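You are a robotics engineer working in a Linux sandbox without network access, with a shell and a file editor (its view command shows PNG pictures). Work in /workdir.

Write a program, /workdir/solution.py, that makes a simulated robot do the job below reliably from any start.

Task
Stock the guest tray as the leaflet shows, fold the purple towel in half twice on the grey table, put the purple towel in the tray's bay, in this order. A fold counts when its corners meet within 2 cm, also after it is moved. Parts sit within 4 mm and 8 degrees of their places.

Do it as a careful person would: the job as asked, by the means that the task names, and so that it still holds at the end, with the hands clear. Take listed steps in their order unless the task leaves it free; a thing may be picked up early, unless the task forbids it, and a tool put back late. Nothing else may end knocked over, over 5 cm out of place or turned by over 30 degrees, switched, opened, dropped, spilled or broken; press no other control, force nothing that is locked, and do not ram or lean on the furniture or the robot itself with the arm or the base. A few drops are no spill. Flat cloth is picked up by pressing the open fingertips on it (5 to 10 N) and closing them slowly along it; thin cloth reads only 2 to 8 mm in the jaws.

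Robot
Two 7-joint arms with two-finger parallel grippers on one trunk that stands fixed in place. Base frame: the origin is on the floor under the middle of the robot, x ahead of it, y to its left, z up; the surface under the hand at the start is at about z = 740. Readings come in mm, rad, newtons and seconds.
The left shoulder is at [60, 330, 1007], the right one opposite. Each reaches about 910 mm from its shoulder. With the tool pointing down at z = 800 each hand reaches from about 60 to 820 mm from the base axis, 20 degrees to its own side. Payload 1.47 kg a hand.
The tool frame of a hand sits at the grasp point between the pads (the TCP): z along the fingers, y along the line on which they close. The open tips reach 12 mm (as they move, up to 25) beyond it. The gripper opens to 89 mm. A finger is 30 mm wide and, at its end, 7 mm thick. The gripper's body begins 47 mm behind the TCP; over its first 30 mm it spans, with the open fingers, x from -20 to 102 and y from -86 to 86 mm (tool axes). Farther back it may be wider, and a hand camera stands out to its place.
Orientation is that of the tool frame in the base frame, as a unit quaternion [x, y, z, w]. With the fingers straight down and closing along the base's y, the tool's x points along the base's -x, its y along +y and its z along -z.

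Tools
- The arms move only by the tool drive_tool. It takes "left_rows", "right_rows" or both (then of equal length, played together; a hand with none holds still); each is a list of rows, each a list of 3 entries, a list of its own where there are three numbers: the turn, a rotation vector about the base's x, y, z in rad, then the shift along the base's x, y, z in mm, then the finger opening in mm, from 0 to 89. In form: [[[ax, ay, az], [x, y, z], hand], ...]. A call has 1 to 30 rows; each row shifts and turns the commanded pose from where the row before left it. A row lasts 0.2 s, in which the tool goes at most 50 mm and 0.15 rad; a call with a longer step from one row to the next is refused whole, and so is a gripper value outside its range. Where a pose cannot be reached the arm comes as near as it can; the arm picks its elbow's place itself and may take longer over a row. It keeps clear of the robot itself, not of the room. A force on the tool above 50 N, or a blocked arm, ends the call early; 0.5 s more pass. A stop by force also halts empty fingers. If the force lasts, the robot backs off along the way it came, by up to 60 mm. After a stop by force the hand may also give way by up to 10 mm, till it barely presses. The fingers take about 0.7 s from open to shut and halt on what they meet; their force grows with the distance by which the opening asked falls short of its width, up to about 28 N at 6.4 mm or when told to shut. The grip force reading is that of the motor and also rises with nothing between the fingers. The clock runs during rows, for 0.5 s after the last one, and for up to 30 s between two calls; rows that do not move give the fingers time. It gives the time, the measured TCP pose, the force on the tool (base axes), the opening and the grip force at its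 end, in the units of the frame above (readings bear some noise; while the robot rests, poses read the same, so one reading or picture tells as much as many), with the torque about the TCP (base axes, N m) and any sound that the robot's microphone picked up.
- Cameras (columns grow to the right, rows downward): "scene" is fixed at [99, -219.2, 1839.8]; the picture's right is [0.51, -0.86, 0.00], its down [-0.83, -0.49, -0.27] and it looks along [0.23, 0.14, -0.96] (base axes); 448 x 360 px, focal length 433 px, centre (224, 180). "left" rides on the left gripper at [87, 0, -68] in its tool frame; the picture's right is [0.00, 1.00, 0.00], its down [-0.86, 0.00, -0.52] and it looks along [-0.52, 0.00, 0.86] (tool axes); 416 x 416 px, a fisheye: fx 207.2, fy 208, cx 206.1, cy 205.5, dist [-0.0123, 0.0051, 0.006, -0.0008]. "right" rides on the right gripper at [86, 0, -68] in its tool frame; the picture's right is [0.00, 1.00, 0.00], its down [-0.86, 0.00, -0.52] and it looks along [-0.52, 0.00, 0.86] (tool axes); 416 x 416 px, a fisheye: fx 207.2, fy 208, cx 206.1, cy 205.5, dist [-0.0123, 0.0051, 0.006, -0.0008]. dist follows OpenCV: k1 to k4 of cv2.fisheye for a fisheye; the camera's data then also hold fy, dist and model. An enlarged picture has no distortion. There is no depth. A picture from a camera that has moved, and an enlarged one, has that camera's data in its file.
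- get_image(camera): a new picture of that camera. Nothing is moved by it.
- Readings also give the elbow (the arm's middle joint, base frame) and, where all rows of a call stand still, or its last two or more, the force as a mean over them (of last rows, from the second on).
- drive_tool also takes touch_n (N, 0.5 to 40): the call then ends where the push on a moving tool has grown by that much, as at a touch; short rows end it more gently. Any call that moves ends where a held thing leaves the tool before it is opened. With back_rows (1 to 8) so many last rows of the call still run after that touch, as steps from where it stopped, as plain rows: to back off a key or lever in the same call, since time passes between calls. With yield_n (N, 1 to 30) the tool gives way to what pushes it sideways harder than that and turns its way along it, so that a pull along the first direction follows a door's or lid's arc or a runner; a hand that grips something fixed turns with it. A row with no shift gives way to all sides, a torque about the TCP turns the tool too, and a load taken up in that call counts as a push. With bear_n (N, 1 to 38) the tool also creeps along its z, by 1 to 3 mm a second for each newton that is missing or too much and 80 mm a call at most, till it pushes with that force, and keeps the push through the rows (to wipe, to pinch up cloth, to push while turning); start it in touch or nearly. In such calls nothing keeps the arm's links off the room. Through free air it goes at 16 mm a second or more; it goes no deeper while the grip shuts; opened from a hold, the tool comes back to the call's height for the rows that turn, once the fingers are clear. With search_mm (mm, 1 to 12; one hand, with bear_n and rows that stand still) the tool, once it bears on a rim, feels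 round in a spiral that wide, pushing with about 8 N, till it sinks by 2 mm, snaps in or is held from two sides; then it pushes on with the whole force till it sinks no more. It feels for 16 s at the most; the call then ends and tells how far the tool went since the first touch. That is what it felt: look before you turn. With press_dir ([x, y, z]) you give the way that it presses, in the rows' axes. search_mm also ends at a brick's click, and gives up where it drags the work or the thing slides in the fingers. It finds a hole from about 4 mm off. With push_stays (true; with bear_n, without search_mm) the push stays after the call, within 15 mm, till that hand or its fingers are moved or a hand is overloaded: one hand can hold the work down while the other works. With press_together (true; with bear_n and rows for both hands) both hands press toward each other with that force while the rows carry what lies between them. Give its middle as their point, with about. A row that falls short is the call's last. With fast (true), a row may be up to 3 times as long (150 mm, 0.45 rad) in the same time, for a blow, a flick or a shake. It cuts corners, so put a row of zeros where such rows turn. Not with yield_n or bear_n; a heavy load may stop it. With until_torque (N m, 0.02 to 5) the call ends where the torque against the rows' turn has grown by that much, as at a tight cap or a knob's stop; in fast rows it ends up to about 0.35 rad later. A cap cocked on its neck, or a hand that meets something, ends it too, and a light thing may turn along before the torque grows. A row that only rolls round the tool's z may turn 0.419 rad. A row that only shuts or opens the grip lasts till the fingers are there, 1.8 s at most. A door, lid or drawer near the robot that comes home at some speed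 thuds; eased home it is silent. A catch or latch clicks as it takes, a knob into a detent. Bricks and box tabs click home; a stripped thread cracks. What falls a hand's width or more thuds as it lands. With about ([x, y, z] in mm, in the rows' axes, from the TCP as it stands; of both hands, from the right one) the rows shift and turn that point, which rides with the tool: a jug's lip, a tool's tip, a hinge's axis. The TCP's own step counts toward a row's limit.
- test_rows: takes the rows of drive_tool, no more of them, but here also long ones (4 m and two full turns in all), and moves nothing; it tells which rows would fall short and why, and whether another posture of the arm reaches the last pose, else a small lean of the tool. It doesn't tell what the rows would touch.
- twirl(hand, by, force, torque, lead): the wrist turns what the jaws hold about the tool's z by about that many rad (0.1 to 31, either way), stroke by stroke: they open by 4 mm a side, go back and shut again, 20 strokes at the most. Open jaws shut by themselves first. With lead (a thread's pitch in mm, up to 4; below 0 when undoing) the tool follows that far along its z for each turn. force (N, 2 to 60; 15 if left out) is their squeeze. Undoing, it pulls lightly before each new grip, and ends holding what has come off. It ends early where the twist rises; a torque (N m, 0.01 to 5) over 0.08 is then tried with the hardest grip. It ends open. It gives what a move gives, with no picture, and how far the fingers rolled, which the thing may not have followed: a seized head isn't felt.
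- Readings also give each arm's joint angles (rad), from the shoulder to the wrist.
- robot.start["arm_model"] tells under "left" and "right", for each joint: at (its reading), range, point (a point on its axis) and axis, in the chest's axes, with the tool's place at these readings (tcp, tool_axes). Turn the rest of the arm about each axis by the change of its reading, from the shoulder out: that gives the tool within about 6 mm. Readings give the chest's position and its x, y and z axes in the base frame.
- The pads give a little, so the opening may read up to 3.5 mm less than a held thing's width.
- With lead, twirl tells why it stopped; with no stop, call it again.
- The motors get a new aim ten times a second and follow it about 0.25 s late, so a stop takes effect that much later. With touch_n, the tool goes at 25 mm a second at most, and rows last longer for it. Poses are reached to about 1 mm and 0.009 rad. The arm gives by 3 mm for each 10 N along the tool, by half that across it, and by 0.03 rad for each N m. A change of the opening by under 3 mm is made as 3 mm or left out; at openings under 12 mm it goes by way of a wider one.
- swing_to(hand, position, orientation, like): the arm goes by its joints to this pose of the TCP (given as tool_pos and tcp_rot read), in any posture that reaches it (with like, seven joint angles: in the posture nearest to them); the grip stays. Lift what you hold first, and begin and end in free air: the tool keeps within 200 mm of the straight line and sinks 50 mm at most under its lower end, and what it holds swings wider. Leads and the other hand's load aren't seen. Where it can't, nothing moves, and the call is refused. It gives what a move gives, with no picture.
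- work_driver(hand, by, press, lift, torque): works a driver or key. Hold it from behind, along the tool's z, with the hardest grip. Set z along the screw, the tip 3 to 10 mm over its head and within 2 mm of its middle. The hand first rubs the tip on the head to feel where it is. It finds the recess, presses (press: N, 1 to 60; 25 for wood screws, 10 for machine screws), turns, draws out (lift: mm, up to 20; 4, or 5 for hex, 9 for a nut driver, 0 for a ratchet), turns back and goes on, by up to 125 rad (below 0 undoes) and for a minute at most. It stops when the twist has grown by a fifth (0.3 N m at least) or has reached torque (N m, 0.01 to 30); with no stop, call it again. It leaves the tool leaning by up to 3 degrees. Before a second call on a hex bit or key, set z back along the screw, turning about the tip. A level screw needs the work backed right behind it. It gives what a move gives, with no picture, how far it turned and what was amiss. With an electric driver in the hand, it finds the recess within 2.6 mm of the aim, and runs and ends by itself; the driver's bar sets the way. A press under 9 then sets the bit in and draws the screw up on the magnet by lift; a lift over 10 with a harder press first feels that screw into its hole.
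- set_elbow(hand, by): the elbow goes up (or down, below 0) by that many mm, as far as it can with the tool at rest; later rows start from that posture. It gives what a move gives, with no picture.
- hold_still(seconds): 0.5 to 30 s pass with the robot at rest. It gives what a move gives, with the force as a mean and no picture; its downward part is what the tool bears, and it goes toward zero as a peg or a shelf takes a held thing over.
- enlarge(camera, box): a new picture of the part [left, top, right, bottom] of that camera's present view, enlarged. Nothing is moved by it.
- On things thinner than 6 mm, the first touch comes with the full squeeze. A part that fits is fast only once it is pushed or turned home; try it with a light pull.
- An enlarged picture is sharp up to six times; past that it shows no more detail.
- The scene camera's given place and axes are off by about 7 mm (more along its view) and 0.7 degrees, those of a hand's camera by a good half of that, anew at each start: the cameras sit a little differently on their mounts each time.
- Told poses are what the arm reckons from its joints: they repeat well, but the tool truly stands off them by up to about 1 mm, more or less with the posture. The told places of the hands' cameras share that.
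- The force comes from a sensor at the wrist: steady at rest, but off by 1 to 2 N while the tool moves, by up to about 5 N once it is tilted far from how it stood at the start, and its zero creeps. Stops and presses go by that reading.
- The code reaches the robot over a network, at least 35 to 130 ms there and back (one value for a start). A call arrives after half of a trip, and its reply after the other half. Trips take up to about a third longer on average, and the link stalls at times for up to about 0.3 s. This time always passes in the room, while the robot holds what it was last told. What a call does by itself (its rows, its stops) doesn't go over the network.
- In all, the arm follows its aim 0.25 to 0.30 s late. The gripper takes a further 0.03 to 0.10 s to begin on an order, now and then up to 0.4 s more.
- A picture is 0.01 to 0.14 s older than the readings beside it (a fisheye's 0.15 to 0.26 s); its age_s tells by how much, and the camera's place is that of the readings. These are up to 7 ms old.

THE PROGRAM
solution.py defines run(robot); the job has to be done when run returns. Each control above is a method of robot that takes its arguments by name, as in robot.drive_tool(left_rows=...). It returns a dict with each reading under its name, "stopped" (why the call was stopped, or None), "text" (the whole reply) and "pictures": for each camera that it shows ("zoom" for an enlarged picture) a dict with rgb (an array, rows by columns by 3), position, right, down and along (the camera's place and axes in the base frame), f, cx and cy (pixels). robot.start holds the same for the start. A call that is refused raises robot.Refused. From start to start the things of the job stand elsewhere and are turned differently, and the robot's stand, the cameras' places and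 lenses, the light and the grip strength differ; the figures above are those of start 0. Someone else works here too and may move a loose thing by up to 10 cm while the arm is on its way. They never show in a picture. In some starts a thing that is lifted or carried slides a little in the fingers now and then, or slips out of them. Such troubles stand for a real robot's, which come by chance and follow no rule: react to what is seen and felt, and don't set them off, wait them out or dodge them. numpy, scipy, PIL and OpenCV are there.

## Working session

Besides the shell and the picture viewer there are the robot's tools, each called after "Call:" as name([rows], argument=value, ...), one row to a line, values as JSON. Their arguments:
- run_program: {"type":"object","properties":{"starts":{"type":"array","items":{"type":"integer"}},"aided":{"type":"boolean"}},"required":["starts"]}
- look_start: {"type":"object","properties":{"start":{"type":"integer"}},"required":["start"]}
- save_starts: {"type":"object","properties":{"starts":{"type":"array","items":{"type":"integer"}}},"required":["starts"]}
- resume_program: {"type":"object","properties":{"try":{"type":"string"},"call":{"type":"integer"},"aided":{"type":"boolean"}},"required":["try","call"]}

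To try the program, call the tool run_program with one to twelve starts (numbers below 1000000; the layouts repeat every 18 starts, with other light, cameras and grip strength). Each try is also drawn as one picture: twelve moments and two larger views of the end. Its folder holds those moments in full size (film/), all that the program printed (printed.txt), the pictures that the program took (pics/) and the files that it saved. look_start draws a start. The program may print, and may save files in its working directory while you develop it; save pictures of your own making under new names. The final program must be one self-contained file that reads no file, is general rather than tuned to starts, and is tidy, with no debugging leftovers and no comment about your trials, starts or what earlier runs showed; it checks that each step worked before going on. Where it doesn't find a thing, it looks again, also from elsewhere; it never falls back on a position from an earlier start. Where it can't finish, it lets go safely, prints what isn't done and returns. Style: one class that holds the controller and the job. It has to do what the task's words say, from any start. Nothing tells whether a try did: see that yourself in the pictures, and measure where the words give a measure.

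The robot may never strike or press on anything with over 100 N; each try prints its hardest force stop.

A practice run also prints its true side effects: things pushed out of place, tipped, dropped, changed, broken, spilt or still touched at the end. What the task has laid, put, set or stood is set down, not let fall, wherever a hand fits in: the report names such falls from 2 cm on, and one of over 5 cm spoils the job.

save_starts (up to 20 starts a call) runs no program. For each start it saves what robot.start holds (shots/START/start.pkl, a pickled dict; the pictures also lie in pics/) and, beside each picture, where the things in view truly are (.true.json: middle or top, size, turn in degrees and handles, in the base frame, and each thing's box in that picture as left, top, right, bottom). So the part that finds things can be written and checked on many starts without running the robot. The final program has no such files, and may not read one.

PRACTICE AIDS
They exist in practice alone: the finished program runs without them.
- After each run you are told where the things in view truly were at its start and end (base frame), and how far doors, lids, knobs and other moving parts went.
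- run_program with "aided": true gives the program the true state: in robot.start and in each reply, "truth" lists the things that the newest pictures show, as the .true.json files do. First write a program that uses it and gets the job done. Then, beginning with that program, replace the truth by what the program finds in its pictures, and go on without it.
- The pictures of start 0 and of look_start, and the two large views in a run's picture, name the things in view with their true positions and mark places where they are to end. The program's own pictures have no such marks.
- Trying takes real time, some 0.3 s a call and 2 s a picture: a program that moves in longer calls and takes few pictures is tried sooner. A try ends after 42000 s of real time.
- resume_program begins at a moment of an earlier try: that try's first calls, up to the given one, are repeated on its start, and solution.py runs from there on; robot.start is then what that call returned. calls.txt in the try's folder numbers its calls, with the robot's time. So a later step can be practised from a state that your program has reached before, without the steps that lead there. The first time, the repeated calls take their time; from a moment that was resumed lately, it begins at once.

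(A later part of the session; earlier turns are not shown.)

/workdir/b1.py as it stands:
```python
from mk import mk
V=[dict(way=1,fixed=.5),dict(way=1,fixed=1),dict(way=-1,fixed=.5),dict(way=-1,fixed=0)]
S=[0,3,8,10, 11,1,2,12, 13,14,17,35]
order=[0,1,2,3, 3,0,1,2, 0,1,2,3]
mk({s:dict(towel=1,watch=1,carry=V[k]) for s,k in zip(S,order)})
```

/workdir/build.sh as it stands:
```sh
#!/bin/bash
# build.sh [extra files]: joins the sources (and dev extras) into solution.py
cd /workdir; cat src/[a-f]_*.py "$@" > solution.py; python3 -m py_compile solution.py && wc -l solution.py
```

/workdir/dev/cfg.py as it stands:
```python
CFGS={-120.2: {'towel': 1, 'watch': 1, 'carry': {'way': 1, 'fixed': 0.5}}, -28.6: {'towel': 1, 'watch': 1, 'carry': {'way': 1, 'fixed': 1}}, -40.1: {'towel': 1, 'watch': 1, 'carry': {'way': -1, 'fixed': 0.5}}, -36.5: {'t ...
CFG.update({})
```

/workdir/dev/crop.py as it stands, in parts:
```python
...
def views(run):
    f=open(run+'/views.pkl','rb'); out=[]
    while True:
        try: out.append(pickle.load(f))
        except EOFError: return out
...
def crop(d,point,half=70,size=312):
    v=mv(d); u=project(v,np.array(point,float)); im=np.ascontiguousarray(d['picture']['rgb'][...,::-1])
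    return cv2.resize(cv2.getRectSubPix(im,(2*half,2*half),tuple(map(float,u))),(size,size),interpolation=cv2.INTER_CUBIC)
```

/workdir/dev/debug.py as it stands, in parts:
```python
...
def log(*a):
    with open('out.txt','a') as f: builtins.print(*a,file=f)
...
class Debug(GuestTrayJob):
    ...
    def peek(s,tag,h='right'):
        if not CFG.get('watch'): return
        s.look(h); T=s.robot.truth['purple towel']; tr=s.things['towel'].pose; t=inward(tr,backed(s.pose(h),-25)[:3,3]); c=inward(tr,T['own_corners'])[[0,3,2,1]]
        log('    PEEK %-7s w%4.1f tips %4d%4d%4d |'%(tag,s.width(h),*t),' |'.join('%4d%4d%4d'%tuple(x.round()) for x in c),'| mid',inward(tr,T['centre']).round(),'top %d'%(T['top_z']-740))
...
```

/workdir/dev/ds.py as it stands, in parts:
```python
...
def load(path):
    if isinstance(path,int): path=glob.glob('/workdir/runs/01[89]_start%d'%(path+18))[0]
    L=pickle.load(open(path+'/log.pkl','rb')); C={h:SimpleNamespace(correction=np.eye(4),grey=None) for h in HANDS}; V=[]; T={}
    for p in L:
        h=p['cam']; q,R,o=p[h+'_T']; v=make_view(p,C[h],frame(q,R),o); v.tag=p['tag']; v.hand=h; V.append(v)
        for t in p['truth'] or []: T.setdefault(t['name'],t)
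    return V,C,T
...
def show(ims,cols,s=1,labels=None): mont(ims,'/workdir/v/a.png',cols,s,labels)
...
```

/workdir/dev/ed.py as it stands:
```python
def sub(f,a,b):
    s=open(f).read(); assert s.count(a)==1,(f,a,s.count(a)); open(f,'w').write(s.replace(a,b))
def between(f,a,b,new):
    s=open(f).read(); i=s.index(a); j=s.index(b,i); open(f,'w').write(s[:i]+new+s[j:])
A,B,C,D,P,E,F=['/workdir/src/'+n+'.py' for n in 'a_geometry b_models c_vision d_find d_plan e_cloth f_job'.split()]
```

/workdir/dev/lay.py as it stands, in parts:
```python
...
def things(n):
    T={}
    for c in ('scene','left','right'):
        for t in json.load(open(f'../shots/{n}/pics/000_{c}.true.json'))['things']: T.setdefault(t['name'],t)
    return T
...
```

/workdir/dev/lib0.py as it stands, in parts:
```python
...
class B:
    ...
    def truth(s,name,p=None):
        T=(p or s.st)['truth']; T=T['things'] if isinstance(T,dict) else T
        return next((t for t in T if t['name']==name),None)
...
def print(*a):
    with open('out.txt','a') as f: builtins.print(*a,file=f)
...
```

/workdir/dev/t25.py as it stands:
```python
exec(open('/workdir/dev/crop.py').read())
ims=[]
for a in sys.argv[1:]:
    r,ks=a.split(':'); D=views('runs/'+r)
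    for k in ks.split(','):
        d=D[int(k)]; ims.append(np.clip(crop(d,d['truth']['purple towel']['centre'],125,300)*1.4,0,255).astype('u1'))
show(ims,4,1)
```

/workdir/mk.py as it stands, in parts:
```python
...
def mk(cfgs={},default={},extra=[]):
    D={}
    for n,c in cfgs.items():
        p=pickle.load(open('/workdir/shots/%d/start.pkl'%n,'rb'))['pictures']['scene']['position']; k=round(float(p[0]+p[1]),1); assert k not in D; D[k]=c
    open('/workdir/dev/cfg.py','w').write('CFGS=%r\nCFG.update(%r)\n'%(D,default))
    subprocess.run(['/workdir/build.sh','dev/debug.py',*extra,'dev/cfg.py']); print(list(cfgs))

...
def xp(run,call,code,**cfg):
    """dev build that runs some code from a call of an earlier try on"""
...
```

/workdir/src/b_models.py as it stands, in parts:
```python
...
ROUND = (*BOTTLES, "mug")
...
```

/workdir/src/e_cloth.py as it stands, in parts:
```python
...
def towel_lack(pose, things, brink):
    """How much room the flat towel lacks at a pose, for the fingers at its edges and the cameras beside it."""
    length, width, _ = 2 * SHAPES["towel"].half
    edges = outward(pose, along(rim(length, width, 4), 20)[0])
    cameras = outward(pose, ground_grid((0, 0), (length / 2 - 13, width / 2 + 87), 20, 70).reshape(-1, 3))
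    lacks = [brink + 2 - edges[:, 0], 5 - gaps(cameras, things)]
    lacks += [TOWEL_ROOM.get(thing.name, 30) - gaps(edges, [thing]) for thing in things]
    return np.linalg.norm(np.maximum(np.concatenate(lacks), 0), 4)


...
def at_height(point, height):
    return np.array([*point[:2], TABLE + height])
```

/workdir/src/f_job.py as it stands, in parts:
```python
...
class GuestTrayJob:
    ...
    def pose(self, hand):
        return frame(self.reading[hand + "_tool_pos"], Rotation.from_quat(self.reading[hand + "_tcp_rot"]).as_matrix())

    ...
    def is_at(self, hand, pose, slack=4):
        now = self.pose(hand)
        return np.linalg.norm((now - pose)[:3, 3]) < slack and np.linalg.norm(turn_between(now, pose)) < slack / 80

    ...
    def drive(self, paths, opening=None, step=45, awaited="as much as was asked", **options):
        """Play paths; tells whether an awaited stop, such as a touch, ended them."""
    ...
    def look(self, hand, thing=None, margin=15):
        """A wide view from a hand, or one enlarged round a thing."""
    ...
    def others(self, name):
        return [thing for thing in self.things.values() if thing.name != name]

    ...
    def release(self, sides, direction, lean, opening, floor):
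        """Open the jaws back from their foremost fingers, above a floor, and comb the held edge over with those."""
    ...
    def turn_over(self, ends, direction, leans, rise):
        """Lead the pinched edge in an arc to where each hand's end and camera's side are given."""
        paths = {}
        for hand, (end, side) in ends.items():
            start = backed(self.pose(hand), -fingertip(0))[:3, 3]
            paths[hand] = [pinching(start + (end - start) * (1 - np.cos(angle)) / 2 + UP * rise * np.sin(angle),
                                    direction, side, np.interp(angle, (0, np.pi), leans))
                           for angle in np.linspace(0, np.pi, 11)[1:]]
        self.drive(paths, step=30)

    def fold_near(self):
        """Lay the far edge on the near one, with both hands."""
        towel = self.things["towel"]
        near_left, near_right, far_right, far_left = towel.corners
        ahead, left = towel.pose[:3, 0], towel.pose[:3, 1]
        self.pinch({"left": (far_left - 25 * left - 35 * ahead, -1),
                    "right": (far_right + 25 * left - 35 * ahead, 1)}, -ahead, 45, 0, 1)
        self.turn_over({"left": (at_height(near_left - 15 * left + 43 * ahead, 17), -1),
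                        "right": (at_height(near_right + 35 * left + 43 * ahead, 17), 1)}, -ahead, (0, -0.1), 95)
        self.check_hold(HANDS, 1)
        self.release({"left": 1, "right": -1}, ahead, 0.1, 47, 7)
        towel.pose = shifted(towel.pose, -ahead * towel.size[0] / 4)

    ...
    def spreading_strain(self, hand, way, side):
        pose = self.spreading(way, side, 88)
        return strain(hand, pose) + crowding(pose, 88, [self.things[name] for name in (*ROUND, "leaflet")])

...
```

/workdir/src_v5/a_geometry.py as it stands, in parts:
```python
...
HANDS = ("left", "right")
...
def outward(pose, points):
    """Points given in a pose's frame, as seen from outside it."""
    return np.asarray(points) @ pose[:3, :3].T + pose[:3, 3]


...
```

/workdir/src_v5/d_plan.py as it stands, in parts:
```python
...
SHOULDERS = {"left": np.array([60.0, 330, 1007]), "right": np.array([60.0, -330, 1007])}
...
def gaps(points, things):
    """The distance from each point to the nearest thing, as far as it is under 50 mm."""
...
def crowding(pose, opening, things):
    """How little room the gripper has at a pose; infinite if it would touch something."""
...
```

```bash
cd /workdir; sed -n 1,24p runs/041_start3/out.txt | cut -c1-200; python3 - <<'E'
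import pickle
f=open('runs/041_start3/views.pkl','rb'); i=0
while True:
    try: d=pickle.load(f)
    except EOFError: break
    print(i,d['hand'],d['clock'],d['tool'][:3,3].round()); i+=1
E
cat dev/crop.py
```

```text
CFG {'towel': 1, 'watch': 1, 'carry': {'way': 1, 'fixed': 1}}
swing right [t0 c0 cpu1]
swing left [t3 c1 cpu1]
    pic0 walls [500. 660. 740.] yaw 0 r0.00 
    pic12 towel [445.2  57.7 740. ] yaw 2 r0.97 size [349.4 246.6] err [[3, -3], [1, 1], [7, 0], [4, -1]]
fold_towel  [t30 c23 cpu3]
 look_at_towel  [t30 c23 cpu3]
    pic14 towel [444.3  57.8 740. ] yaw 2 r0.97 size [350.6 247.7] err [[1, -3], [1, 1], [7, 1], [1, 0]]
 arrange_towel  [t36 c27 cpu3]
 look_at_towel  [t52 c32 cpu4]
    pic16 towel [409.5  45.1 740. ] yaw 1 r0.97 size [347.  248.1] err [[2, 0], [1, 1], [3, -1], [-1, 0]]
 arrange_towel  [t62 c36 cpu4]
 fold_near  [t62 c36 cpu4]
  pinch 45 0 1 [t62 c36 cpu4]
    stretch 60
    hold [(4.5, 27.8, 768), (4.5, 28.0, 768)]
    hold [(4.5, 28.1, 814), (4.5, 28.2, 806)]
  release 47 7 [t78 c43 cpu4]
 look_at_towel  [t81 c45 cpu4]
    pic20 towel [311.6  45.6 740. ] yaw 2 r0.87 size [149.9 256.2] c0 err [5.5 4.1] HALF left [67.  7. 18.] right [49.  8. 14.] top 26
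 fold_left  [t86 c49 cpu5]
  pinch 60 2 [t90 c50 cpu5]
    stretch 10
    hold [(14.7, 3.3, 770)]
0 left 5.3 [ 400.  290. 1000.]
1 left 13.9 [400. 331. 935.]
2 right 13.9 [ 441. -150.  935.]
3 left 17.3 [363. 400. 934.]
4 right 17.3 [ 429. -341.  935.]
5 left 20.8 [363. 230. 936.]
6 right 20.8 [ 401. -400.  935.]
7 left 24.3 [363.  60. 935.]
8 right 24.3 [ 429. -480.  935.]
9 left 27.7 [401. 140. 935.]
10 right 27.7 [ 431. -300.  934.]
11 left 30.0 [399. 350. 935.]
12 right 30.0 [ 450. -100.  936.]
13 left 36.2 [446. 163. 934.]
14 right 36.2 [445. -48. 934.]
15 left 61.9 [408. 144. 934.]
16 right 61.9 [409. -65. 936.]
17 left 69.4 [568. 144. 772.]
18 right 69.4 [571. -49. 773.]
19 left 86.2 [340. 149. 936.]
20 right 86.2 [339. -60. 935.]
21 right 96.3 [320. -64. 775.]
22 right 102.0 [323. -39. 770.]
23 right 109.4 [315. 185. 875.]
24 left 123.6 [341. 172. 935.]
25 right 123.6 [341. -37. 936.]
26 left 129.1 [340. 213. 934.]
27 right 129.1 [340.   2. 935.]
28 right 140.8 [318. 107. 785.]
29 right 147.3 [349. 110. 779.]
exec(open('/workdir/dev/ds.py').read())
def views(run):
    f=open(run+'/views.pkl','rb'); out=[]
    while True:
        try: out.append(pickle.load(f))
        except EOFError: return out
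def mv(d):
    cam=SimpleNamespace(correction=d['correction'],grey=d['grey']); v=make_view(d['picture'],cam,d['tool'],d['width']); v.d=d; return v
def crop(d,point,half=70,size=312):
    v=mv(d); u=project(v,np.array(point,float)); im=np.ascontiguousarray(d['picture']['rgb'][...,::-1])
    return cv2.resize(cv2.getRectSubPix(im,(2*half,2*half),tuple(map(float,u))),(size,size),interpolation=cv2.INTER_CUBIC)
```

```bash
cd /workdir; python3 dev/t25.py 041_start3:17,18,19,20; ls runs/041_start3/film | head -20; sed -n 30,52p runs/041_start3/calls.txt | cut -c1-150
```

```text
00_0s.png
01_12s.png
02_24s.png
03_36s.png
04_58s.png
05_74s.png
06_80s.png
07_95s.png
08_109s.png
09_124s.png
10_141s.png
11_150s.png
30 48.1 s drive_tool
31 50.7 s drive_tool
32 51.9 s drive_tool
33 58.5 s drive_tool
34 61.9 s drive_tool
35 61.9 s get_image
36 62.0 s get_image
37 65.2 s drive_tool
38 68.0 s drive_tool
39 69.4 s drive_tool
40 69.5 s get_image
41 69.5 s get_image
42 73.8 s drive_tool
43 78.0 s drive_tool
44 80.2 s drive_tool
45 81.0 s drive_tool
46 83.6 s drive_tool
47 86.2 s drive_tool
48 86.3 s get_image
49 86.4 s get_image
50 90.1 s drive_tool
51 94.9 s drive_tool
52 96.3 s drive_tool
```

View /workdir/v/a.png

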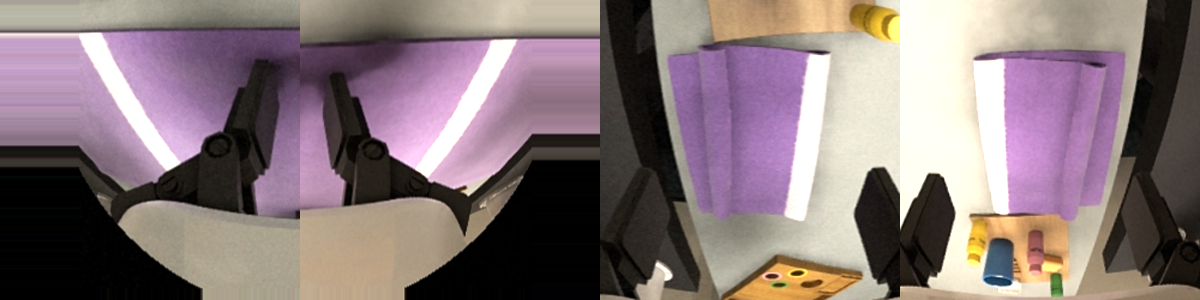

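```bash
cd /workdir; python3 - <<'E'
exec(open('/workdir/dev/ed.py').read())
sub(F,'''crowding(pose, 88, [self.things[name] for name in (*ROUND, "leaflet")])''','''crowding(pose, 88, [thing for thing in self.others("towel") if thing.name != "tray"])''')
import mk
mk.xp('041_start3',42,'''
s.openings={'left':0.0,'right':0.0}
s.peek('pinched'); C=np.array(s.robot.truth['purple towel']['own_corners']); near_left,near_right=C[:2]
s.turn_over({"left": (at_height(near_left - 15 * left + 43 * ahead, 17), -1),"right": (at_height(near_right + 35 * left + 43 * ahead, 17), 1)}, -ahead, (0, -0.1), 95)
s.peek('over'); s.look('left')
d=s.drive
def dr(paths,*a,**k):
    n=len(paths['left'])
    if n>3:
        for i in range(0,n,3):
            d({h:p[i:i+3] for h,p in paths.items()},a[0][i:i+3],**k); s.peek('open')
    else:
        for i in range(n):
            d({h:p[i:i+1] for h,p in paths.items()},*a,**k); s.peek('comb')
s.drive=dr
s.release({"left": 1, "right": -1}, ahead, 0.1, 47, 7)
''')
E
```

```text
(no output)
```

Call:
resume_program(try="041_start3", call=42, aided=true)

```text
start 3: the program ran to its end; ended at 85 s after 14 calls; force stops 0; side effects: none; picture: runs/042_start3/film.png
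truly, at the start (base frame, mm): bamboo guest tray middle [410.0, -400.0, 752.0], turned 61.0 degrees; white soap dish middle [412.0, 488.0, 758.0], turned 86.0 degrees; bamboo soap rack middle [403.0, 376.0, 753.0], turned -84.0 degrees; orange guest soap middle [320.0, 336.0, 762.0], turned 154.0 degrees; blue tooth mug middle [410.0, 281.0, 790.0], turned -84.0 degrees; green guest bottle middle [295.0, 434.0, 790.0], turned 158.0 degrees; pink guest bottle middle [343.0, 239.0, 790.0], turned 56.0 degrees; yellow guest bottle middle [440.0, 211.0, 790.0], turned -11.0 degrees; purple towel middle [443.0, 58.0, 744.0], its own corners [[267.0, 177.0, 751.0], [273.0, -70.0, 743.0], [614.0, -57.0, 752.0], [612.0, 184.0, 750.0]], 100% lying open; grey table top [645.0, 30.0, 740.0], turned -90.0 degrees; tray's bay top [383.0, -447.0, 747.0], turned 61.0 degrees; toiletries board middle [359.0, 336.0, 744.0], turned -84.0 degrees; guest tray leaflet middle [710.0, -20.0, 873.0], turned -90.0 degrees
truly, at the end (base frame, mm): bamboo guest tray middle [410.0, -400.0, 752.0], turned 61.0 degrees; white soap dish middle [412.0, 488.0, 758.0], turned 86.0 degrees; orange guest soap middle [320.0, 336.0, 762.0], turned 154.0 degrees; blue tooth mug middle [410.0, 281.0, 790.0], turned -84.0 degrees; green guest bottle middle [295.0, 434.0, 790.0], turned 158.0 degrees; pink guest bottle middle [343.0, 239.0, 790.0], turned 56.0 degrees; yellow guest bottle middle [440.0, 211.0, 790.0], turned -11.0 degrees; purple towel middle [326.0, 46.0, 747.0], its own corners [[236.0, 165.0, 743.0], [243.0, -83.0, 743.0], [295.0, -76.0, 757.0], [302.0, 173.0, 758.0]], 52% lying open; grey table top [645.0, 30.0, 740.0], turned -90.0 degrees; toiletries board middle [359.0,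 336.0, 744.0], turned -84.0 degrees
```

```bash
cd /workdir; cat runs/042_start3/out.txt | cut -c1-170; python3 - <<'E'
exec(open('/workdir/dev/crop.py').read())
D=views('runs/042_start3')
show([np.ascontiguousarray(np.clip(d['picture']['rgb'][...,::-1]*1.3,0,255).astype('u1')) for d in D[:8]],4,1)
E
```

```text
CFG {'steps': ['xp'], 'towel': 1, 'watch': 1}
    PEEK pinched w 4.5 tips  142 -95   2 | -172 122   3 | 145 121   3 | 145-119   3 |-168-126   3 | mid [ 1. -1.  3.] top 19
    PEEK over    w 4.5 tips -121 -90  41 | -172 122   3 |-116 132  52 |-119-114  41 |-168-126   3 | mid [-84.   2.  14.] top 67
release 47 7 [t78 c4 cpu1]
    PEEK open    w20.0 tips -128 -91  40 | -172 122   3 |-106 129  18 |-116-119  17 |-168-126   3 | mid [-84.   2.   7.] top 24
    PEEK open    w24.8 tips -130 -90  40 | -172 122   3 |-106 129  18 |-116-119  17 |-168-126   3 | mid [-84.   2.   7.] top 24
    PEEK open    w41.9 tips -140 -91  38 | -172 122   3 |-106 129  18 |-116-119  17 |-168-126   3 | mid [-84.   2.   7.] top 24
    PEEK comb    w46.7 tips -150 -90  38 | -172 122   3 |-106 129  18 |-116-119  17 |-168-126   3 | mid [-84.   2.   7.] top 24
    PEEK comb    w46.7 tips -170 -90 127 | -172 122   3 |-106 129  18 |-116-119  17 |-168-126   3 | mid [-84.   2.   7.] top 24
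END t85 calls 14 pics 8 cpu 2 left bulges 304 270
```

View /workdir/v/a.png

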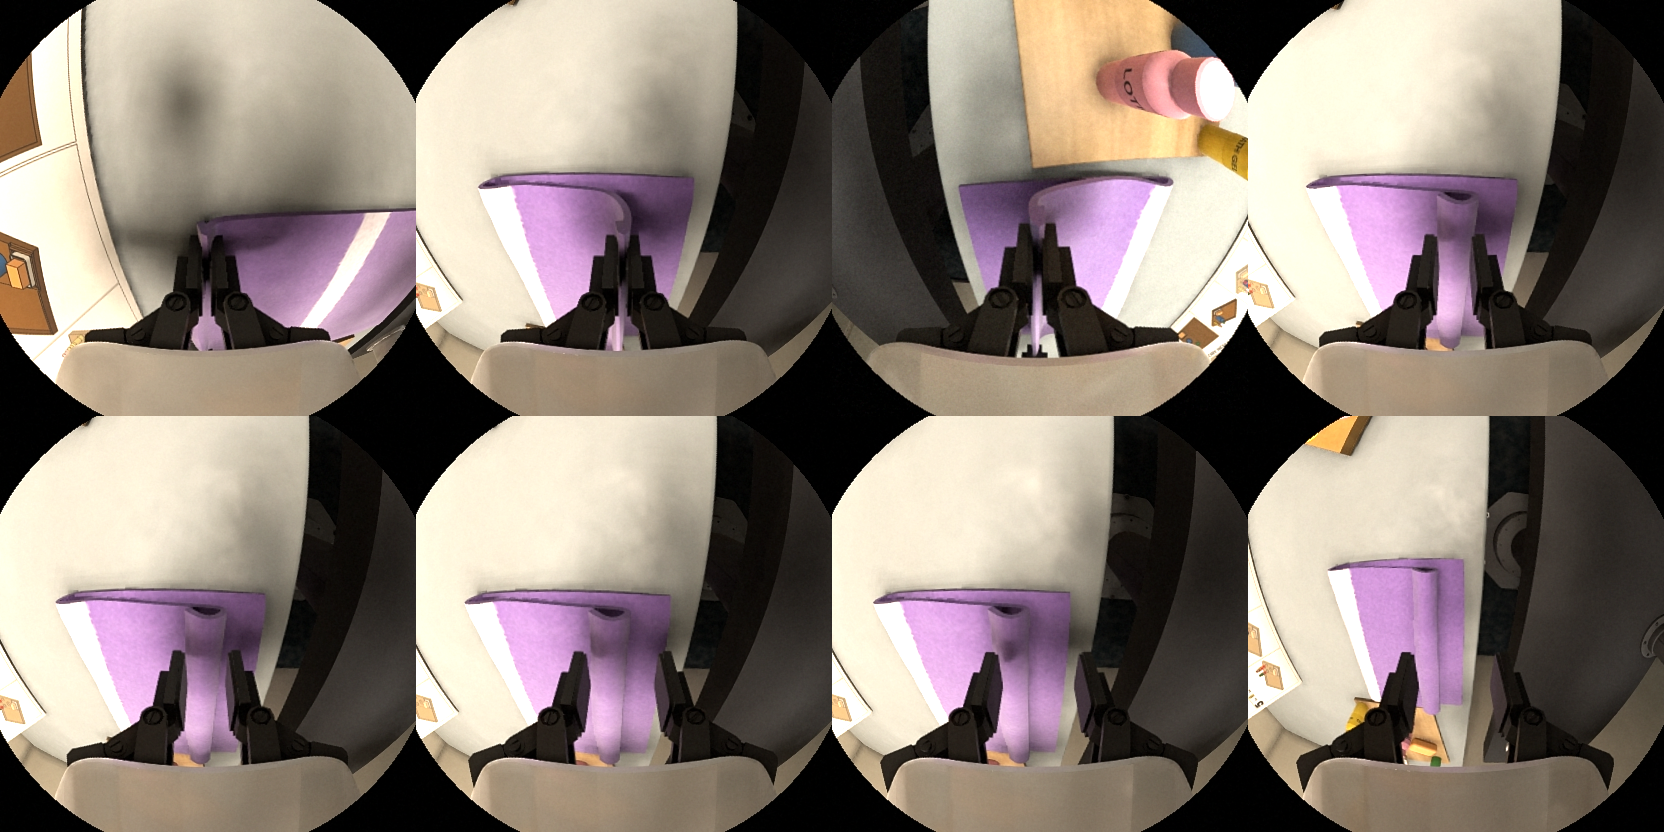

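```bash
cd /workdir; for d in runs/041_* runs/032_start13 runs/032_start3; do echo -n "$d: "; grep -A4 -m1 "fold_near" $d/out.txt | grep hold | tail -1 | tr '\n' ' '; grep -B3 -m1 fold_near $d/out.txt | grep pic | cut -c1-60;  done; python3 - <<'E'
import mk
mk.xp('041_start3',42,'''
s.openings={'left':0.0,'right':0.0}
s.peek('pinched'); C=np.array(s.robot.truth['purple towel']['own_corners']); near_left,near_right=C[:2]
for h in HANDS: log(h,s.reading[h+'_joint angles'],s.reading[h+'_elbow'])
d=s.drive
def dr(paths,*a,**k):
    rows=s.rows(paths,None,30); log(s.robot.test_rows(**{h+'_rows':r for h,r in rows.items()})['text'])
    for i in range(0,10,2):
        d({h:p[i:i+2] for h,p in paths.items()},*a,**k)
        for h in HANDS: log(h,paths[h][i+1][:3,3],(s.pose(h)-paths[h][i+1])[:3,3],s.reading[h+'_joint angles'],s.reading[h+'_elbow'],s.reading[h+'_ft_force'])
    log(s.reading['text'])
s.drive=dr
s.turn_over({"left": (at_height(near_left - 15 * left + 43 * ahead, 17), -1),"right": (at_height(near_right + 35 * left + 43 * ahead, 17), 1)}, -ahead, (0, -0.1), 95)
''')
E
```

```text
runs/041_start0:     hold [(4.8, 27.5, 778), (4.4, 27.9, 778)]     pic16 towel [410.9   4.  740. ] yaw 0 r0.97 size [348.5 
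runs/041_start1:     hold [(4.7, 21.6, 777), (4.7, 21.7, 777)]     pic16 towel [ 461.6 -102.2  740. ] yaw -1 r0.97 size [34
runs/041_start10:     hold [(4.7, 21.2, 777), (4.7, 21.0, 779)]     pic16 towel [410.9 -34.  740. ] yaw -0 r0.97 size [349.2
runs/041_start11:     hold [(4.4, 26.6, 778), (4.8, 25.8, 777)]     pic16 towel [410.4 -41.4 740. ] yaw 0 r0.97 size [346.2 
runs/041_start12:     hold [(4.5, 27.9, 777), (4.5, 27.7, 777)]     pic16 towel [412.5 -48.9 740. ] yaw -0 r0.97 size [346.3
runs/041_start13:     hold [(4.3, 27.6, 778), (4.3, 27.6, 777)]     pic16 towel [409.3  52.3 740. ] yaw -0 r0.97 size [348.1
runs/041_start14:     hold [(4.4, 28.0, 778), (4.4, 27.2, 778)]     pic16 towel [410.6 -28.  740. ] yaw -1 r0.97 size [346.1
runs/041_start17:     hold [(4.8, 20.7, 778), (4.8, 21.0, 778)]     pic16 towel [461.1 -84.5 740. ] yaw 0 r0.98 size [346.4 
runs/041_start2:     hold [(4.4, 27.8, 777), (4.4, 27.9, 779)]     pic14 towel [408.3 -86.1 740. ] yaw -0 r0.97 size [348.5
runs/041_start3:     hold [(4.5, 28.1, 814), (4.5, 28.2, 806)]     pic16 towel [409.5  45.1 740. ] yaw 1 r0.97 size [347.  
runs/041_start35:     hold [(4.9, 19.7, 778), (4.9, 19.7, 777)]     pic16 towel [461.5 -84.4 740. ] yaw 0 r0.98 size [346.8 
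runs/041_start8:     hold [(4.9, 24.0, 778), (4.9, 23.9, 776)]     pic16 towel [459.3  -9.4 740. ] yaw -0 r0.97 size [348.5
runs/032_start13:     hold [(4.3, 28.0, 821), (5.0, 27.8, 820)]     pic16 towel [408.7  53.  740. ] yaw -0 r0.98 size [346. 
runs/032_start3:     hold [(4.8, 17.6, 815), (4.5, 28.2, 806)]     pic16 towel [410.3  44.8 740. ] yaw 1 r0.97 size [348.6 
```

Call:
resume_program(try="041_start3", call=42, aided=true)

```text
start 3: the program ran to its end; ended at 82 s after 7 calls; force stops 0; side effects: gt towel is still touched; picture: runs/043_start3/film.png
truly, at the start (base frame, mm): bamboo guest tray middle [410.0, -400.0, 752.0], turned 61.0 degrees; white soap dish middle [412.0, 488.0, 758.0], turned 86.0 degrees; bamboo soap rack middle [403.0, 376.0, 753.0], turned -84.0 degrees; orange guest soap middle [320.0, 336.0, 762.0], turned 154.0 degrees; blue tooth mug middle [410.0, 281.0, 790.0], turned -84.0 degrees; green guest bottle middle [295.0, 434.0, 790.0], turned 158.0 degrees; pink guest bottle middle [343.0, 239.0, 790.0], turned 56.0 degrees; yellow guest bottle middle [440.0, 211.0, 790.0], turned -11.0 degrees; purple towel middle [443.0, 58.0, 744.0], its own corners [[267.0, 177.0, 751.0], [273.0, -70.0, 743.0], [614.0, -57.0, 752.0], [612.0, 184.0, 750.0]], 100% lying open; grey table top [645.0, 30.0, 740.0], turned -90.0 degrees; tray's bay top [383.0, -447.0, 747.0], turned 61.0 degrees; toiletries board middle [359.0, 336.0, 744.0], turned -84.0 degrees; guest tray leaflet middle [710.0, -20.0, 873.0], turned -90.0 degrees
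truly, at the end (base frame, mm): bamboo guest tray middle [410.0, -400.0, 752.0], turned 61.0 degrees; white soap dish middle [412.0, 488.0, 758.0], turned 86.0 degrees; bamboo soap rack middle [403.0, 376.0, 753.0], turned -84.0 degrees; blue tooth mug middle [410.0, 281.0, 790.0], turned -84.0 degrees; yellow guest bottle middle [440.0, 211.0, 790.0], turned -11.0 degrees; purple towel middle [324.0, 46.0, 748.0], its own corners [[237.0, 164.0, 743.0], [243.0, -83.0, 743.0], [288.0, -70.0, 758.0], [281.0, 175.0, 757.0]], 51% lying open; grey table top [645.0, 30.0, 740.0], turned -90.0 degrees; toiletries board middle [359.0, 336.0, 744.0], turned -84.0 degrees; guest tray leaflet middle [710.0, -20.0, 873.0], turned -90.0 degrees
```

```bash
cd /workdir; cat runs/043_start3/out.txt | cut -c1-900
```

```text
CFG {'steps': ['xp'], 'towel': 1, 'watch': 1}
    PEEK pinched w 4.5 tips  142 -95   2 | -172 122   3 | 145 121   3 | 145-119   3 |-168-126   3 | mid [ 1. -1.  3.] top 19
left [-1.705, -1.134, 1.841, 1.927, 1.225, 1.176, 1.23] [146.1, 68.0, 1117.9]
right [-1.915, -0.812, 2.307, 1.785, 0.761, 0.895, 1.599] [176.1, -120.2, 1183.1]
      test: left hand would fall short: row 18, 19 (row 18: the arm would meet the robot's body; short by 12.0 mm and 0.0 rad; another posture of the arm reaches 
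left hand would fall short: row 18, 19 (row 18: the arm would meet the robot's body; short by 12.0 mm and 0.0 rad; another posture of the arm reaches the last pose)
left [525.  144.1 825. ] [-1.7  0.2 -4.2] [-1.566, -1.04, 1.707, 2.032, 1.14, 1.225, 1.237] [110.9, 73.1, 1148.9] [0.1, 0.4, 0.3]
right [527.4 -48.2 825. ] [-2.2 -0.  -4.2] [-1.749, -0.674, 2.173, 1.892, 0.675, 0.934, 1.662] [139.0, -135.0, 1217.1] [0.0, -0.1, 0.0]
left [456.4 145.9 863. ] [-0.1  0.4 -0.1] [-1.248, -0.991, 1.487, 2.258, 1.07, 1.239, 1.274] [33.0, 83.1, 1171.0] [0.2, 0.4, 0.3]
right [459.9 -47.9 862.9] [-0.1 -0.6 -1. ] [-1.4, -0.436, 1.953, 2.135, 0.515, 0.862, 1.805] [84.0, -182.1, 1264.0] [-0.1, -0.1, 0.0]
left [371.8 148.1 867.2] [ 0.5 -0.2  0.4] [-0.867, -1.087, 1.295, 2.531, 1.087, 1.26, 1.321] [-64.9, 105.0, 1156.0] [-0.1, -0.3, 0.4]
right [376.6 -47.7 867.1] [ 0.3 -0.5  0.7] [-0.733, -0.276, 1.459, 2.386, 0.344, 0.775, 2.046] [39.9, -242.0, 1290.1] [-0.3, 0.8, 0.3]
left [303.3 149.9 836.1] [-0.7  0.8 -0.3] [-0.567, -1.194, 1.283, 2.752, 1.178, 1.251, 1.391] [-137.9, 144.0, 1128.9] [0.3, -0.9, 0.0]
right [309.1 -47.5 836. ] [-0.5  0.9 -0.1] [-0.398, -0.396, 1.316, 2.583, 0.525, 0.675, 2.044] [-13.1, -244.0, 1281.9] [-0.2, 1.5, 0.0]
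left [276.8 150.6 781.5] [ 0.6 -0.6  0. ] [-0.192, -0.435, 1.141, 2.923, 0.756, 0.468, 1.813] [-33.1, 262.9, 1282.1] [-0.1, -0.9, 0.9]
right [283.  -47.4 781.5] [0.3 0.7 1.8] [-0.604, -0.311, 1.646, 2.672, 0.538, 0.449, 2.121] [12.9, -233.9, 1285.1] [-0.9, 1.6, 4.4]
clock: 82.2
left_tool_pos: [277.4, 150.0, 781.5]
left_tcp_rot: [0.702, 0.711, 0.035, 0.033]
left_ft_force: [-0.1, -0.9, 0.9]
left_moment: [-0.07, 0.05, -0.03]
left_gripper_width: 4.5
left_grip_force: 27.7
left_joint angles: [-0.192, -0.435, 1.141, 2.923, 0.756, 0.468, 1.813]
left_elbow: [-33.1, 262.9, 1282.1]
right_tool_pos: [283.3, -46.7, 783.3]
right_tcp_rot: [0.712, -0.7, 0.035, -0.036]
right_ft_force: [-0.9, 1.6, 4.4]
right_moment: [0.0, 0.05, -0.03]
right_gripper_width: 4.5
right_grip_force: 27.6
right_joint angles: [-0.604, -0.311, 1.646, 2.672, 0.538, 0.449, 2.121]
right_elbow: [12.9, -233.9, 1285.1]
left joints allow a turn about the tool's z of: [5.585, 0.0]
right joints allow a turn about the tool's z of: [1.396, -6.283]
chest position: [-0.2, 0.1, 1007.0]
chest axes: [[1.0, 0.0, 0.0], [0.0, 1.0, 0.0], [0.0, 0.0, 1.0]]
head pan, tilt: [0.026, 1.037]
END t82 calls 7 pics 1 cpu 1 left bulges 348 283
```

```bash
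cd /workdir; python3 - <<'E'
exec(open('/workdir/dev/ed.py').read())
sub(F,'''                           for angle in np.linspace(0, np.pi, 11)[1:]]
        self.drive(paths, step=30)
''','''                           for angle in np.linspace(0, np.pi, 11)[1:]]
        self.drive(paths, step=30)
        for _ in range(2):
            short = [hand for hand, path in paths.items() if not self.is_at(hand, path[-1], 6)]
            for hand in short:
                self.reading = self.robot.set_elbow(hand=hand, by=80)
            if short:
                self.drive({hand: path[-1:] * 2 for hand, path in paths.items()}, step=15)
''')
import mk
mk.xp('041_start3',42,'''
s.openings={'left':0.0,'right':0.0}
s.peek('pinched'); C=np.array(s.robot.truth['purple towel']['own_corners']); near_left,near_right=C[:2]
d=s.drive
def dr(paths,*a,**k):
    r=d(paths,*a,**k)
    for h in HANDS: log(h,paths[h][-1][:3,3],(s.pose(h)-paths[h][-1])[:3,3],s.reading[h+'_joint angles'],s.reading[h+'_elbow'],s.reading[h+'_ft_force'])
    log(s.reading['text'][:200].split('left_tool')[0]); s.peek('x'); return r
s.drive=dr
s.turn_over({"left": (at_height(near_left - 15 * left + 43 * ahead, 17), -1),"right": (at_height(near_right + 35 * left + 43 * ahead, 17), 1)}, -ahead, (0, -0.1), 95)
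s.release({"left": 1, "right": -1}, ahead, 0.1, 47, 7)
''')
E
```

```text
(no output)
```

Call:
resume_program(try="041_start3", call=42, aided=true)

```text
start 3: the program ran to its end; ended at 87 s after 15 calls; force stops 0; side effects: none; picture: runs/044_start3/film.png
truly, at the start (base frame, mm): bamboo guest tray middle [410.0, -400.0, 752.0], turned 61.0 degrees; white soap dish middle [412.0, 488.0, 758.0], turned 86.0 degrees; bamboo soap rack middle [403.0, 376.0, 753.0], turned -84.0 degrees; orange guest soap middle [320.0, 336.0, 762.0], turned 154.0 degrees; blue tooth mug middle [410.0, 281.0, 790.0], turned -84.0 degrees; green guest bottle middle [295.0, 434.0, 790.0], turned 158.0 degrees; pink guest bottle middle [343.0, 239.0, 790.0], turned 56.0 degrees; yellow guest bottle middle [440.0, 211.0, 790.0], turned -11.0 degrees; purple towel middle [443.0, 58.0, 744.0], its own corners [[267.0, 177.0, 751.0], [273.0, -70.0, 743.0], [614.0, -57.0, 752.0], [612.0, 184.0, 750.0]], 100% lying open; grey table top [645.0, 30.0, 740.0], turned -90.0 degrees; tray's bay top [383.0, -447.0, 747.0], turned 61.0 degrees; toiletries board middle [359.0, 336.0, 744.0], turned -84.0 degrees; guest tray leaflet middle [710.0, -20.0, 873.0], turned -90.0 degrees
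truly, at the end (base frame, mm): bamboo guest tray middle [410.0, -400.0, 752.0], turned 61.0 degrees; white soap dish middle [412.0, 488.0, 758.0], turned 86.0 degrees; bamboo soap rack middle [403.0, 376.0, 753.0], turned -84.0 degrees; blue tooth mug middle [410.0, 281.0, 790.0], turned -84.0 degrees; green guest bottle middle [295.0, 434.0, 790.0], turned 158.0 degrees; yellow guest bottle middle [440.0, 211.0, 790.0], turned -11.0 degrees; purple towel middle [325.0, 46.0, 747.0], its own corners [[236.0, 165.0, 743.0], [243.0, -83.0, 743.0], [293.0, -75.0, 758.0], [303.0, 173.0, 758.0]], 52% lying open; grey table top [645.0, 30.0, 740.0], turned -90.0 degrees; toiletries board middle [359.0, 336.0, 744.0], turned -84.0 degrees; guest tray leaflet middle [710.0, -20.0, 873.0], turned -90.0 degrees
```

```bash
cd /workdir; cat runs/044_start3/out.txt | cut -c1-400
```

```text
CFG {'steps': ['xp'], 'towel': 1, 'watch': 1}
    PEEK pinched w 4.5 tips  142 -95   2 | -172 122   3 | 145 121   3 | 145-119   3 |-168-126   3 | mid [ 1. -1.  3.] top 19
left [276.8 150.6 781.5] [12.5 -0.1 34.5] [-0.515, -1.199, 1.342, 2.8, 1.246, 1.22, 1.412] [-149.1, 153.1, 1123.9] [0.1, -2.4, 0.0]
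right [283.  -47.4 781.5] [ 4.4 -0.2 25. ] [-0.438, -0.363, 1.442, 2.644, 0.553, 0.571, 2.079] [-6.0, -241.0, 1283.1] [0.0, 2.7, 0.1]
clock: 78.3

    PEEK x       w 4.5 tips -121 -90  41 | -172 122   3 |-116 132  52 |-119-114  42 |-168-126   3 | mid [-84.   2.  14.] top 67
left [276.8 150.6 781.5] [12.7 -0.3 34.6] [-0.515, -1.199, 1.342, 2.8, 1.246, 1.22, 1.412] [-149.1, 153.1, 1123.9] [0.2, -2.4, -0.5]
right [283.  -47.4 781.5] [ 3.9  0.1 16.1] [-0.276, -0.124, 1.229, 2.679, 0.096, 0.454, 2.421] [55.1, -277.2, 1300.1] [0.3, 2.7, 0.5]
clock: 81.3

    PEEK x       w 4.5 tips -121 -90  32 | -172 122   3 |-116 132  52 |-120-114  33 |-168-126   3 | mid [-84.   2.  13.] top 67
left [276.8 150.6 781.5] [12.6 -0.6 34.6] [-0.515, -1.199, 1.342, 2.8, 1.246, 1.22, 1.412] [-149.1, 153.1, 1125.1] [-0.1, -2.7, -0.3]
right [283.  -47.4 781.5] [ 2.6  0.1 11.2] [-0.318, -0.099, 1.269, 2.69, 0.042, 0.424, 2.473] [62.9, -278.1, 1299.9] [0.0, 3.5, 0.8]
clock: 84.2

    PEEK x       w 4.5 tips -122 -90  27 | -172 122   3 |-116 132  52 |-121-114  28 |-168-126   3 | mid [-84.   2.  12.] top 67
release 47 7 [t84 c11 cpu2]
left [267.9 149.6 812.4] [21.4  1.2  3.4] [-0.515, -1.197, 1.342, 2.801, 1.246, 1.22, 1.408] [-148.3, 153.0, 1125.0] [0.1, 0.4, -0.1]
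right [264.5 -47.6 789.1] [-0.3 -0.6 -0.5] [-0.216, -0.15, 1.241, 2.728, 0.147, 0.419, 2.445] [44.0, -275.9, 1299.0] [0.1, 0.0, 0.2]
clock: 86.5

    PEEK x       w46.7 tips -144 -91  23 | -172 122   3 |-105 129  18 |-118-118  18 |-168-126   3 | mid [-85.   2.   7.] top 25
left [239.9 149.2 902.4] [ 49.4   1.5 -86.6] [-0.517, -1.197, 1.342, 2.8, 1.246, 1.22, 1.408] [-148.3, 153.0, 1125.0] [-0.2, 0.3, -0.1]
right [236.6 -48.  879.1] [ 18.2   0.7 -89.2] [-0.152, -0.188, 1.218, 2.745, 0.208, 0.421, 2.433] [31.1, -276.0, 1297.9] [0.0, -0.5, 0.3]
clock: 87.4

    PEEK x       w46.7 tips -153 -90  25 | -172 122   3 |-105 129  18 |-118-118  18 |-168-126   3 | mid [-85.   2.   7.] top 25
END t87 calls 15 pics 6 cpu 2 left bulges 209 256
```

```bash
cd /workdir; python3 - <<'E'
exec(open('/workdir/dev/ed.py').read())
between(F,'''        for _ in range(2):
            short = ''','''    def fold_near''','''        self.drive({hand: path[-1:] for hand, path in paths.items()}, step=15) if False else None

''')
sub(F,'''        self.drive({hand: path[-1:] for hand, path in paths.items()}, step=15) if False else None
''','')
import mk
mk.xp('041_start3',42,'''
s.openings={'left':0.0,'right':0.0}
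for h in HANDS:
    s.reading=s.robot.set_elbow(hand=h,by=300); log(s.reading['text'][:200].split('left_tool')[0],s.reading[h+'_elbow'])
s.peek('pinched'); C=np.array(s.robot.truth['purple towel']['own_corners']); near_left,near_right=C[:2]
d=s.drive
def dr(paths,*a,**k):
    r=d(paths,*a,**k)
    for h in HANDS: log(h,paths[h][-1][:3,3],(s.pose(h)-paths[h][-1])[:3,3],s.reading[h+'_joint angles'],s.reading[h+'_elbow'],s.reading[h+'_ft_force'])
    s.peek('x'); return r
s.drive=dr
s.turn_over({"left": (at_height(near_left - 15 * left + 43 * ahead, 17), -1),"right": (at_height(near_right + 35 * left + 43 * ahead, 17), 1)}, -ahead, (0, -0.1), 95)
s.release({"left": 1, "right": -1}, ahead, 0.1, 47, 7)
''')
E
sed -n '/def turn_over/,/def fold_near/p' src/f_job.py
```

```text
    def turn_over(self, ends, direction, leans, rise):
        """Lead the pinched edge in an arc to where each hand's end and camera's side are given."""
        paths = {}
        for hand, (end, side) in ends.items():
            start = backed(self.pose(hand), -fingertip(0))[:3, 3]
            paths[hand] = [pinching(start + (end - start) * (1 - np.cos(angle)) / 2 + UP * rise * np.sin(angle),
                                    direction, side, np.interp(angle, (0, np.pi), leans))
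                           for angle in np.linspace(0, np.pi, 11)[1:]]
        self.drive(paths, step=30)

    def fold_near(self):
```

Call:
resume_program(try="041_start3", call=42, aided=true)

```text
start 3: the program ran to its end; ended at 86 s after 9 calls; force stops 0; side effects: none; picture: runs/045_start3/film.png
truly, at the start (base frame, mm): bamboo guest tray middle [410.0, -400.0, 752.0], turned 61.0 degrees; white soap dish middle [412.0, 488.0, 758.0], turned 86.0 degrees; bamboo soap rack middle [403.0, 376.0, 753.0], turned -84.0 degrees; orange guest soap middle [320.0, 336.0, 762.0], turned 154.0 degrees; blue tooth mug middle [410.0, 281.0, 790.0], turned -84.0 degrees; green guest bottle middle [295.0, 434.0, 790.0], turned 158.0 degrees; pink guest bottle middle [343.0, 239.0, 790.0], turned 56.0 degrees; yellow guest bottle middle [440.0, 211.0, 790.0], turned -11.0 degrees; purple towel middle [443.0, 58.0, 744.0], its own corners [[267.0, 177.0, 751.0], [273.0, -70.0, 743.0], [614.0, -57.0, 752.0], [612.0, 184.0, 750.0]], 100% lying open; grey table top [645.0, 30.0, 740.0], turned -90.0 degrees; tray's bay top [383.0, -447.0, 747.0], turned 61.0 degrees; toiletries board middle [359.0, 336.0, 744.0], turned -84.0 degrees; guest tray leaflet middle [710.0, -20.0, 873.0], turned -90.0 degrees
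truly, at the end (base frame, mm): bamboo guest tray middle [410.0, -400.0, 752.0], turned 61.0 degrees; white soap dish middle [412.0, 488.0, 758.0], turned 86.0 degrees; orange guest soap middle [320.0, 336.0, 762.0], turned 154.0 degrees; pink guest bottle middle [343.0, 239.0, 790.0], turned 56.0 degrees; yellow guest bottle middle [440.0, 211.0, 790.0], turned -11.0 degrees; purple towel middle [323.0, 47.0, 746.0], its own corners [[237.0, 164.0, 743.0], [251.0, -84.0, 743.0], [244.0, -75.0, 755.0], [238.0, 171.0, 753.0]], 52% lying open; grey table top [645.0, 30.0, 740.0], turned -90.0 degrees; tray's bay top [383.0, -447.0, 747.0], turned 61.0 degrees; toiletries board middle [359.0, 336.0, 744.0], turned -84.0 degrees
```

```bash
cd /workdir; cat runs/045_start3/out.txt | cut -c1-400
```

```text
CFG {'steps': ['xp'], 'towel': 1, 'watch': 1}
clock: 74.7
 [147.1, 67.7, 1117.9]
clock: 76.1
 [225.1, -201.1, 1218.9]
    PEEK pinched w 4.5 tips  142 -95   2 | -172 122   3 | 145 121   3 | 145-119   3 |-168-126   3 | mid [ 1. -1.  3.] top 19
left [276.8 150.6 781.5] [-2.3 -0.6 -3.3] [-1.841, 0.284, 2.423, 2.948, -0.628, 0.403, 2.756] [81.0, 382.1, 1299.0] [-0.3, -2.5, 1.3]
right [283.  -47.4 781.5] [-2.6 -0.8 -4.1] [-1.721, -0.016, 2.642, 2.702, -0.188, 0.375, 2.648] [92.1, -284.1, 1299.1] [-0.4, 2.8, 0.6]
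    PEEK x       w 4.5 tips -128 -91  12 | -172 121   3 |-130 132  14 |-126-115  13 |-159-126   3 | mid [-84.   3.   7.] top 28
release 47 7 [t82 c5 cpu1]
left [253.3 149.5 774.5] [-0.2  1.6 -1.8] [-1.868, 0.307, 2.487, 2.997, -0.703, 0.394, 2.88] [76.0, 386.1, 1298.9] [0.0, 0.5, 0.0]
right [259.3 -48.5 773.8] [ 0.7 -0.4 -1.1] [-1.686, 0.005, 2.648, 2.744, -0.257, 0.354, 2.763] [89.8, -287.9, 1300.1] [0.0, 0.1, 0.1]
    PEEK x       w46.7 tips -148 -91   7 | -171 121   3 |-170 128  14 |-167-118  15 |-160-127   3 | mid [-87.   3.   6.] top 17
left [225.3 149.1 864.5] [-0.2 -0.3  1.3] [-1.827, 0.829, 2.656, 2.965, -0.536, 0.958, 2.862] [36.9, 515.1, 1239.0] [0.0, 0.2, 0.3]
right [231.3 -48.9 863.8] [-0.6  0.   0.8] [-1.637, 0.387, 2.686, 2.716, -0.367, 0.763, 2.896] [79.0, -397.9, 1296.1] [0.0, -0.1, -0.1]
    PEEK x       w46.7 tips -177 -91  99 | -171 121   3 |-170 128  13 |-167-118  15 |-160-127   3 | mid [-87.   3.   6.] top 17
END t86 calls 9 pics 4 cpu 1 left bulges 594 267
```

```bash
cd /workdir; for d in runs/041_* runs/040_* runs/027_*; do echo -n "${d#runs/}: "; grep -m1 walls $d/out.txt | awk '{printf "%s ",$4}'; grep END $d/out.txt | sed 's/.*bulges//' | tr '\n' ' '; echo -n '| '; done; echo; python3 - <<'E'
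import pickle
s=pickle.load(open('shots/3/start.pkl','rb')); m=s['arm_model']['left']
for k in m: print(k,m[k])
E
for d in runs/041_start3 runs/041_start13 runs/041_start2; do grep -n "swing" $d/out.txt | head; done
```

```text
041_start0: 616.  485 525 | 041_start1: 516.  409 460 | 041_start10: 564.  458 499 | 041_start11: 564.  506 499 | 041_start12: 560.  454 495 | 041_start13: 656.  611 566 | 041_start14: 564.  476 493 | 041_start17: 568.  418 498 | 041_start2: 568.  447 506 | 041_start3: 660.  483 514 | 041_start35: 564.  437 497 | 041_start8: 624.  475 524 | 040_start0: 616.     END 62 held 35  485 519 | 040_start1: 516.     END 66 held 40  409 454 | 040_start10: 564.     END 73 held 33  458 497 | 040_start11: 560.     END 52 held 48  506 495 | 040_start12: 556.     END 68 held 33  454 492 | 040_start13: 656.     END 56 held 42  602 558 | 040_start14: 564.     END 62 held 40  476 493 | 040_start17: 568.     END 48 held 49  418 491 | 040_start2: 568.     END 53 held 41  447 502 | 040_start3: 656.     END 77 held 29  483 543 | 040_start35: 568.     END 53 held 47  437 494 | 040_start8: 620.     END 70 held 35  475 523 | 027_start0: 616.  516 498 | 027_start1: 516.  446 466 | 027_start10: 564.  550 521 | 027_start11: 564.  506 536 | 027_start2: 568.  447 517 | 027_start3: 660.  597 564 | 027_start4: 572.  556 529 | 027_start5: 612.  516 499 | 027_start6: 464.  424 432 | 027_start7: 608.  530 577 | 027_start8: 624.  489 561 | 027_start9: 568.  550 492 | 
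at [0.69202, -0.22044, -0.23632, 2.1293, -0.05411, 1.22749, -2.66233]
range [[-3.05433, 3.05433], [-2.02458, 2.05949], [-3.05433, 3.05433], [-0.05236, 3.15905], [-3.05433, 3.05433], [-1.65806, 3.10669], [-3.05433, 3.05433]]
point [[60.0, 330.0, 0.0], [60.0, 330.0, 0.0], [10.7, 370.9, 285.9], [56.9, 348.6, 297.1], [368.0, 191.5, 254.6], [368.0, 191.5, 254.6], [435.4, 156.4, 157.6]]
axis [[0.0, 0.0, -1.0], [0.6381, 0.7699, 0.0], [0.1684, -0.1395, -0.9758], [0.4445, 0.8943, -0.0512], [-0.8353, 0.4345, 0.3368], [0.4614, 0.8872, -0.0002], [0.0004, 0.0001, 1.0]]
slides [False, False, False, False, False, False, False]
tcp [435.4, 156.4, 7.8]
tool_axes [[-1.0, 0.0003, 0.0004], [0.0003, 1.0, -0.0001], [-0.0004, -0.0001, -1.0]]
2:swing right [t0 c0 cpu1]
3:swing left [t3 c1 cpu1]
2:swing right [t0 c0 cpu1]
3:swing left [t3 c1 cpu1]
20:  swing left [t92 c47 cpu4]
32:  swing left [t134 c65 cpu5]
2:swing right [t0 c0 cpu1]
3:swing left [t4 c1 cpu1]
29:  swing left [t91 c51 cpu4]
```

```bash
cd /workdir; python3 - <<'E'
exec(open('/workdir/dev/ed.py').read())
sub(F,'''                           for angle in np.linspace(0, np.pi, 11)[1:]]
        self.drive(paths, step=30)
''','''                           for angle in np.linspace(0, np.pi, 11)[1:]]
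        # The last stretch is a call of its own, so that the elbows can make way for it.
        for stretch in (slice(8), slice(8, None)):
            self.drive({hand: path[stretch] for hand, path in paths.items()}, step=30)
''')
sub(E,'''    """How much room the flat towel lacks at a pose, for the fingers at its edges and the cameras beside it."""''',
'''    """How much room the flat towel lacks at a pose: for the fingers, the cameras and the bent left arm."""''')
sub(E,'''    lacks = [brink + 2 - edges[:, 0], 5 - gaps(cameras, things)]
''','''    reach = np.linalg.norm((outward(pose, [[43 - length / 2, width / 2 - 15, 0]]) - SHOULDERS["left"])[:, :2], axis=1)
    lacks = [brink + 2 - edges[:, 0], 5 - gaps(cameras, things), 312 - reach]
''')
E
python3 b1.py
```

```text
1740 solution.py
[0, 3, 8, 10, 11, 1, 2, 12, 13, 14, 17, 35]
```

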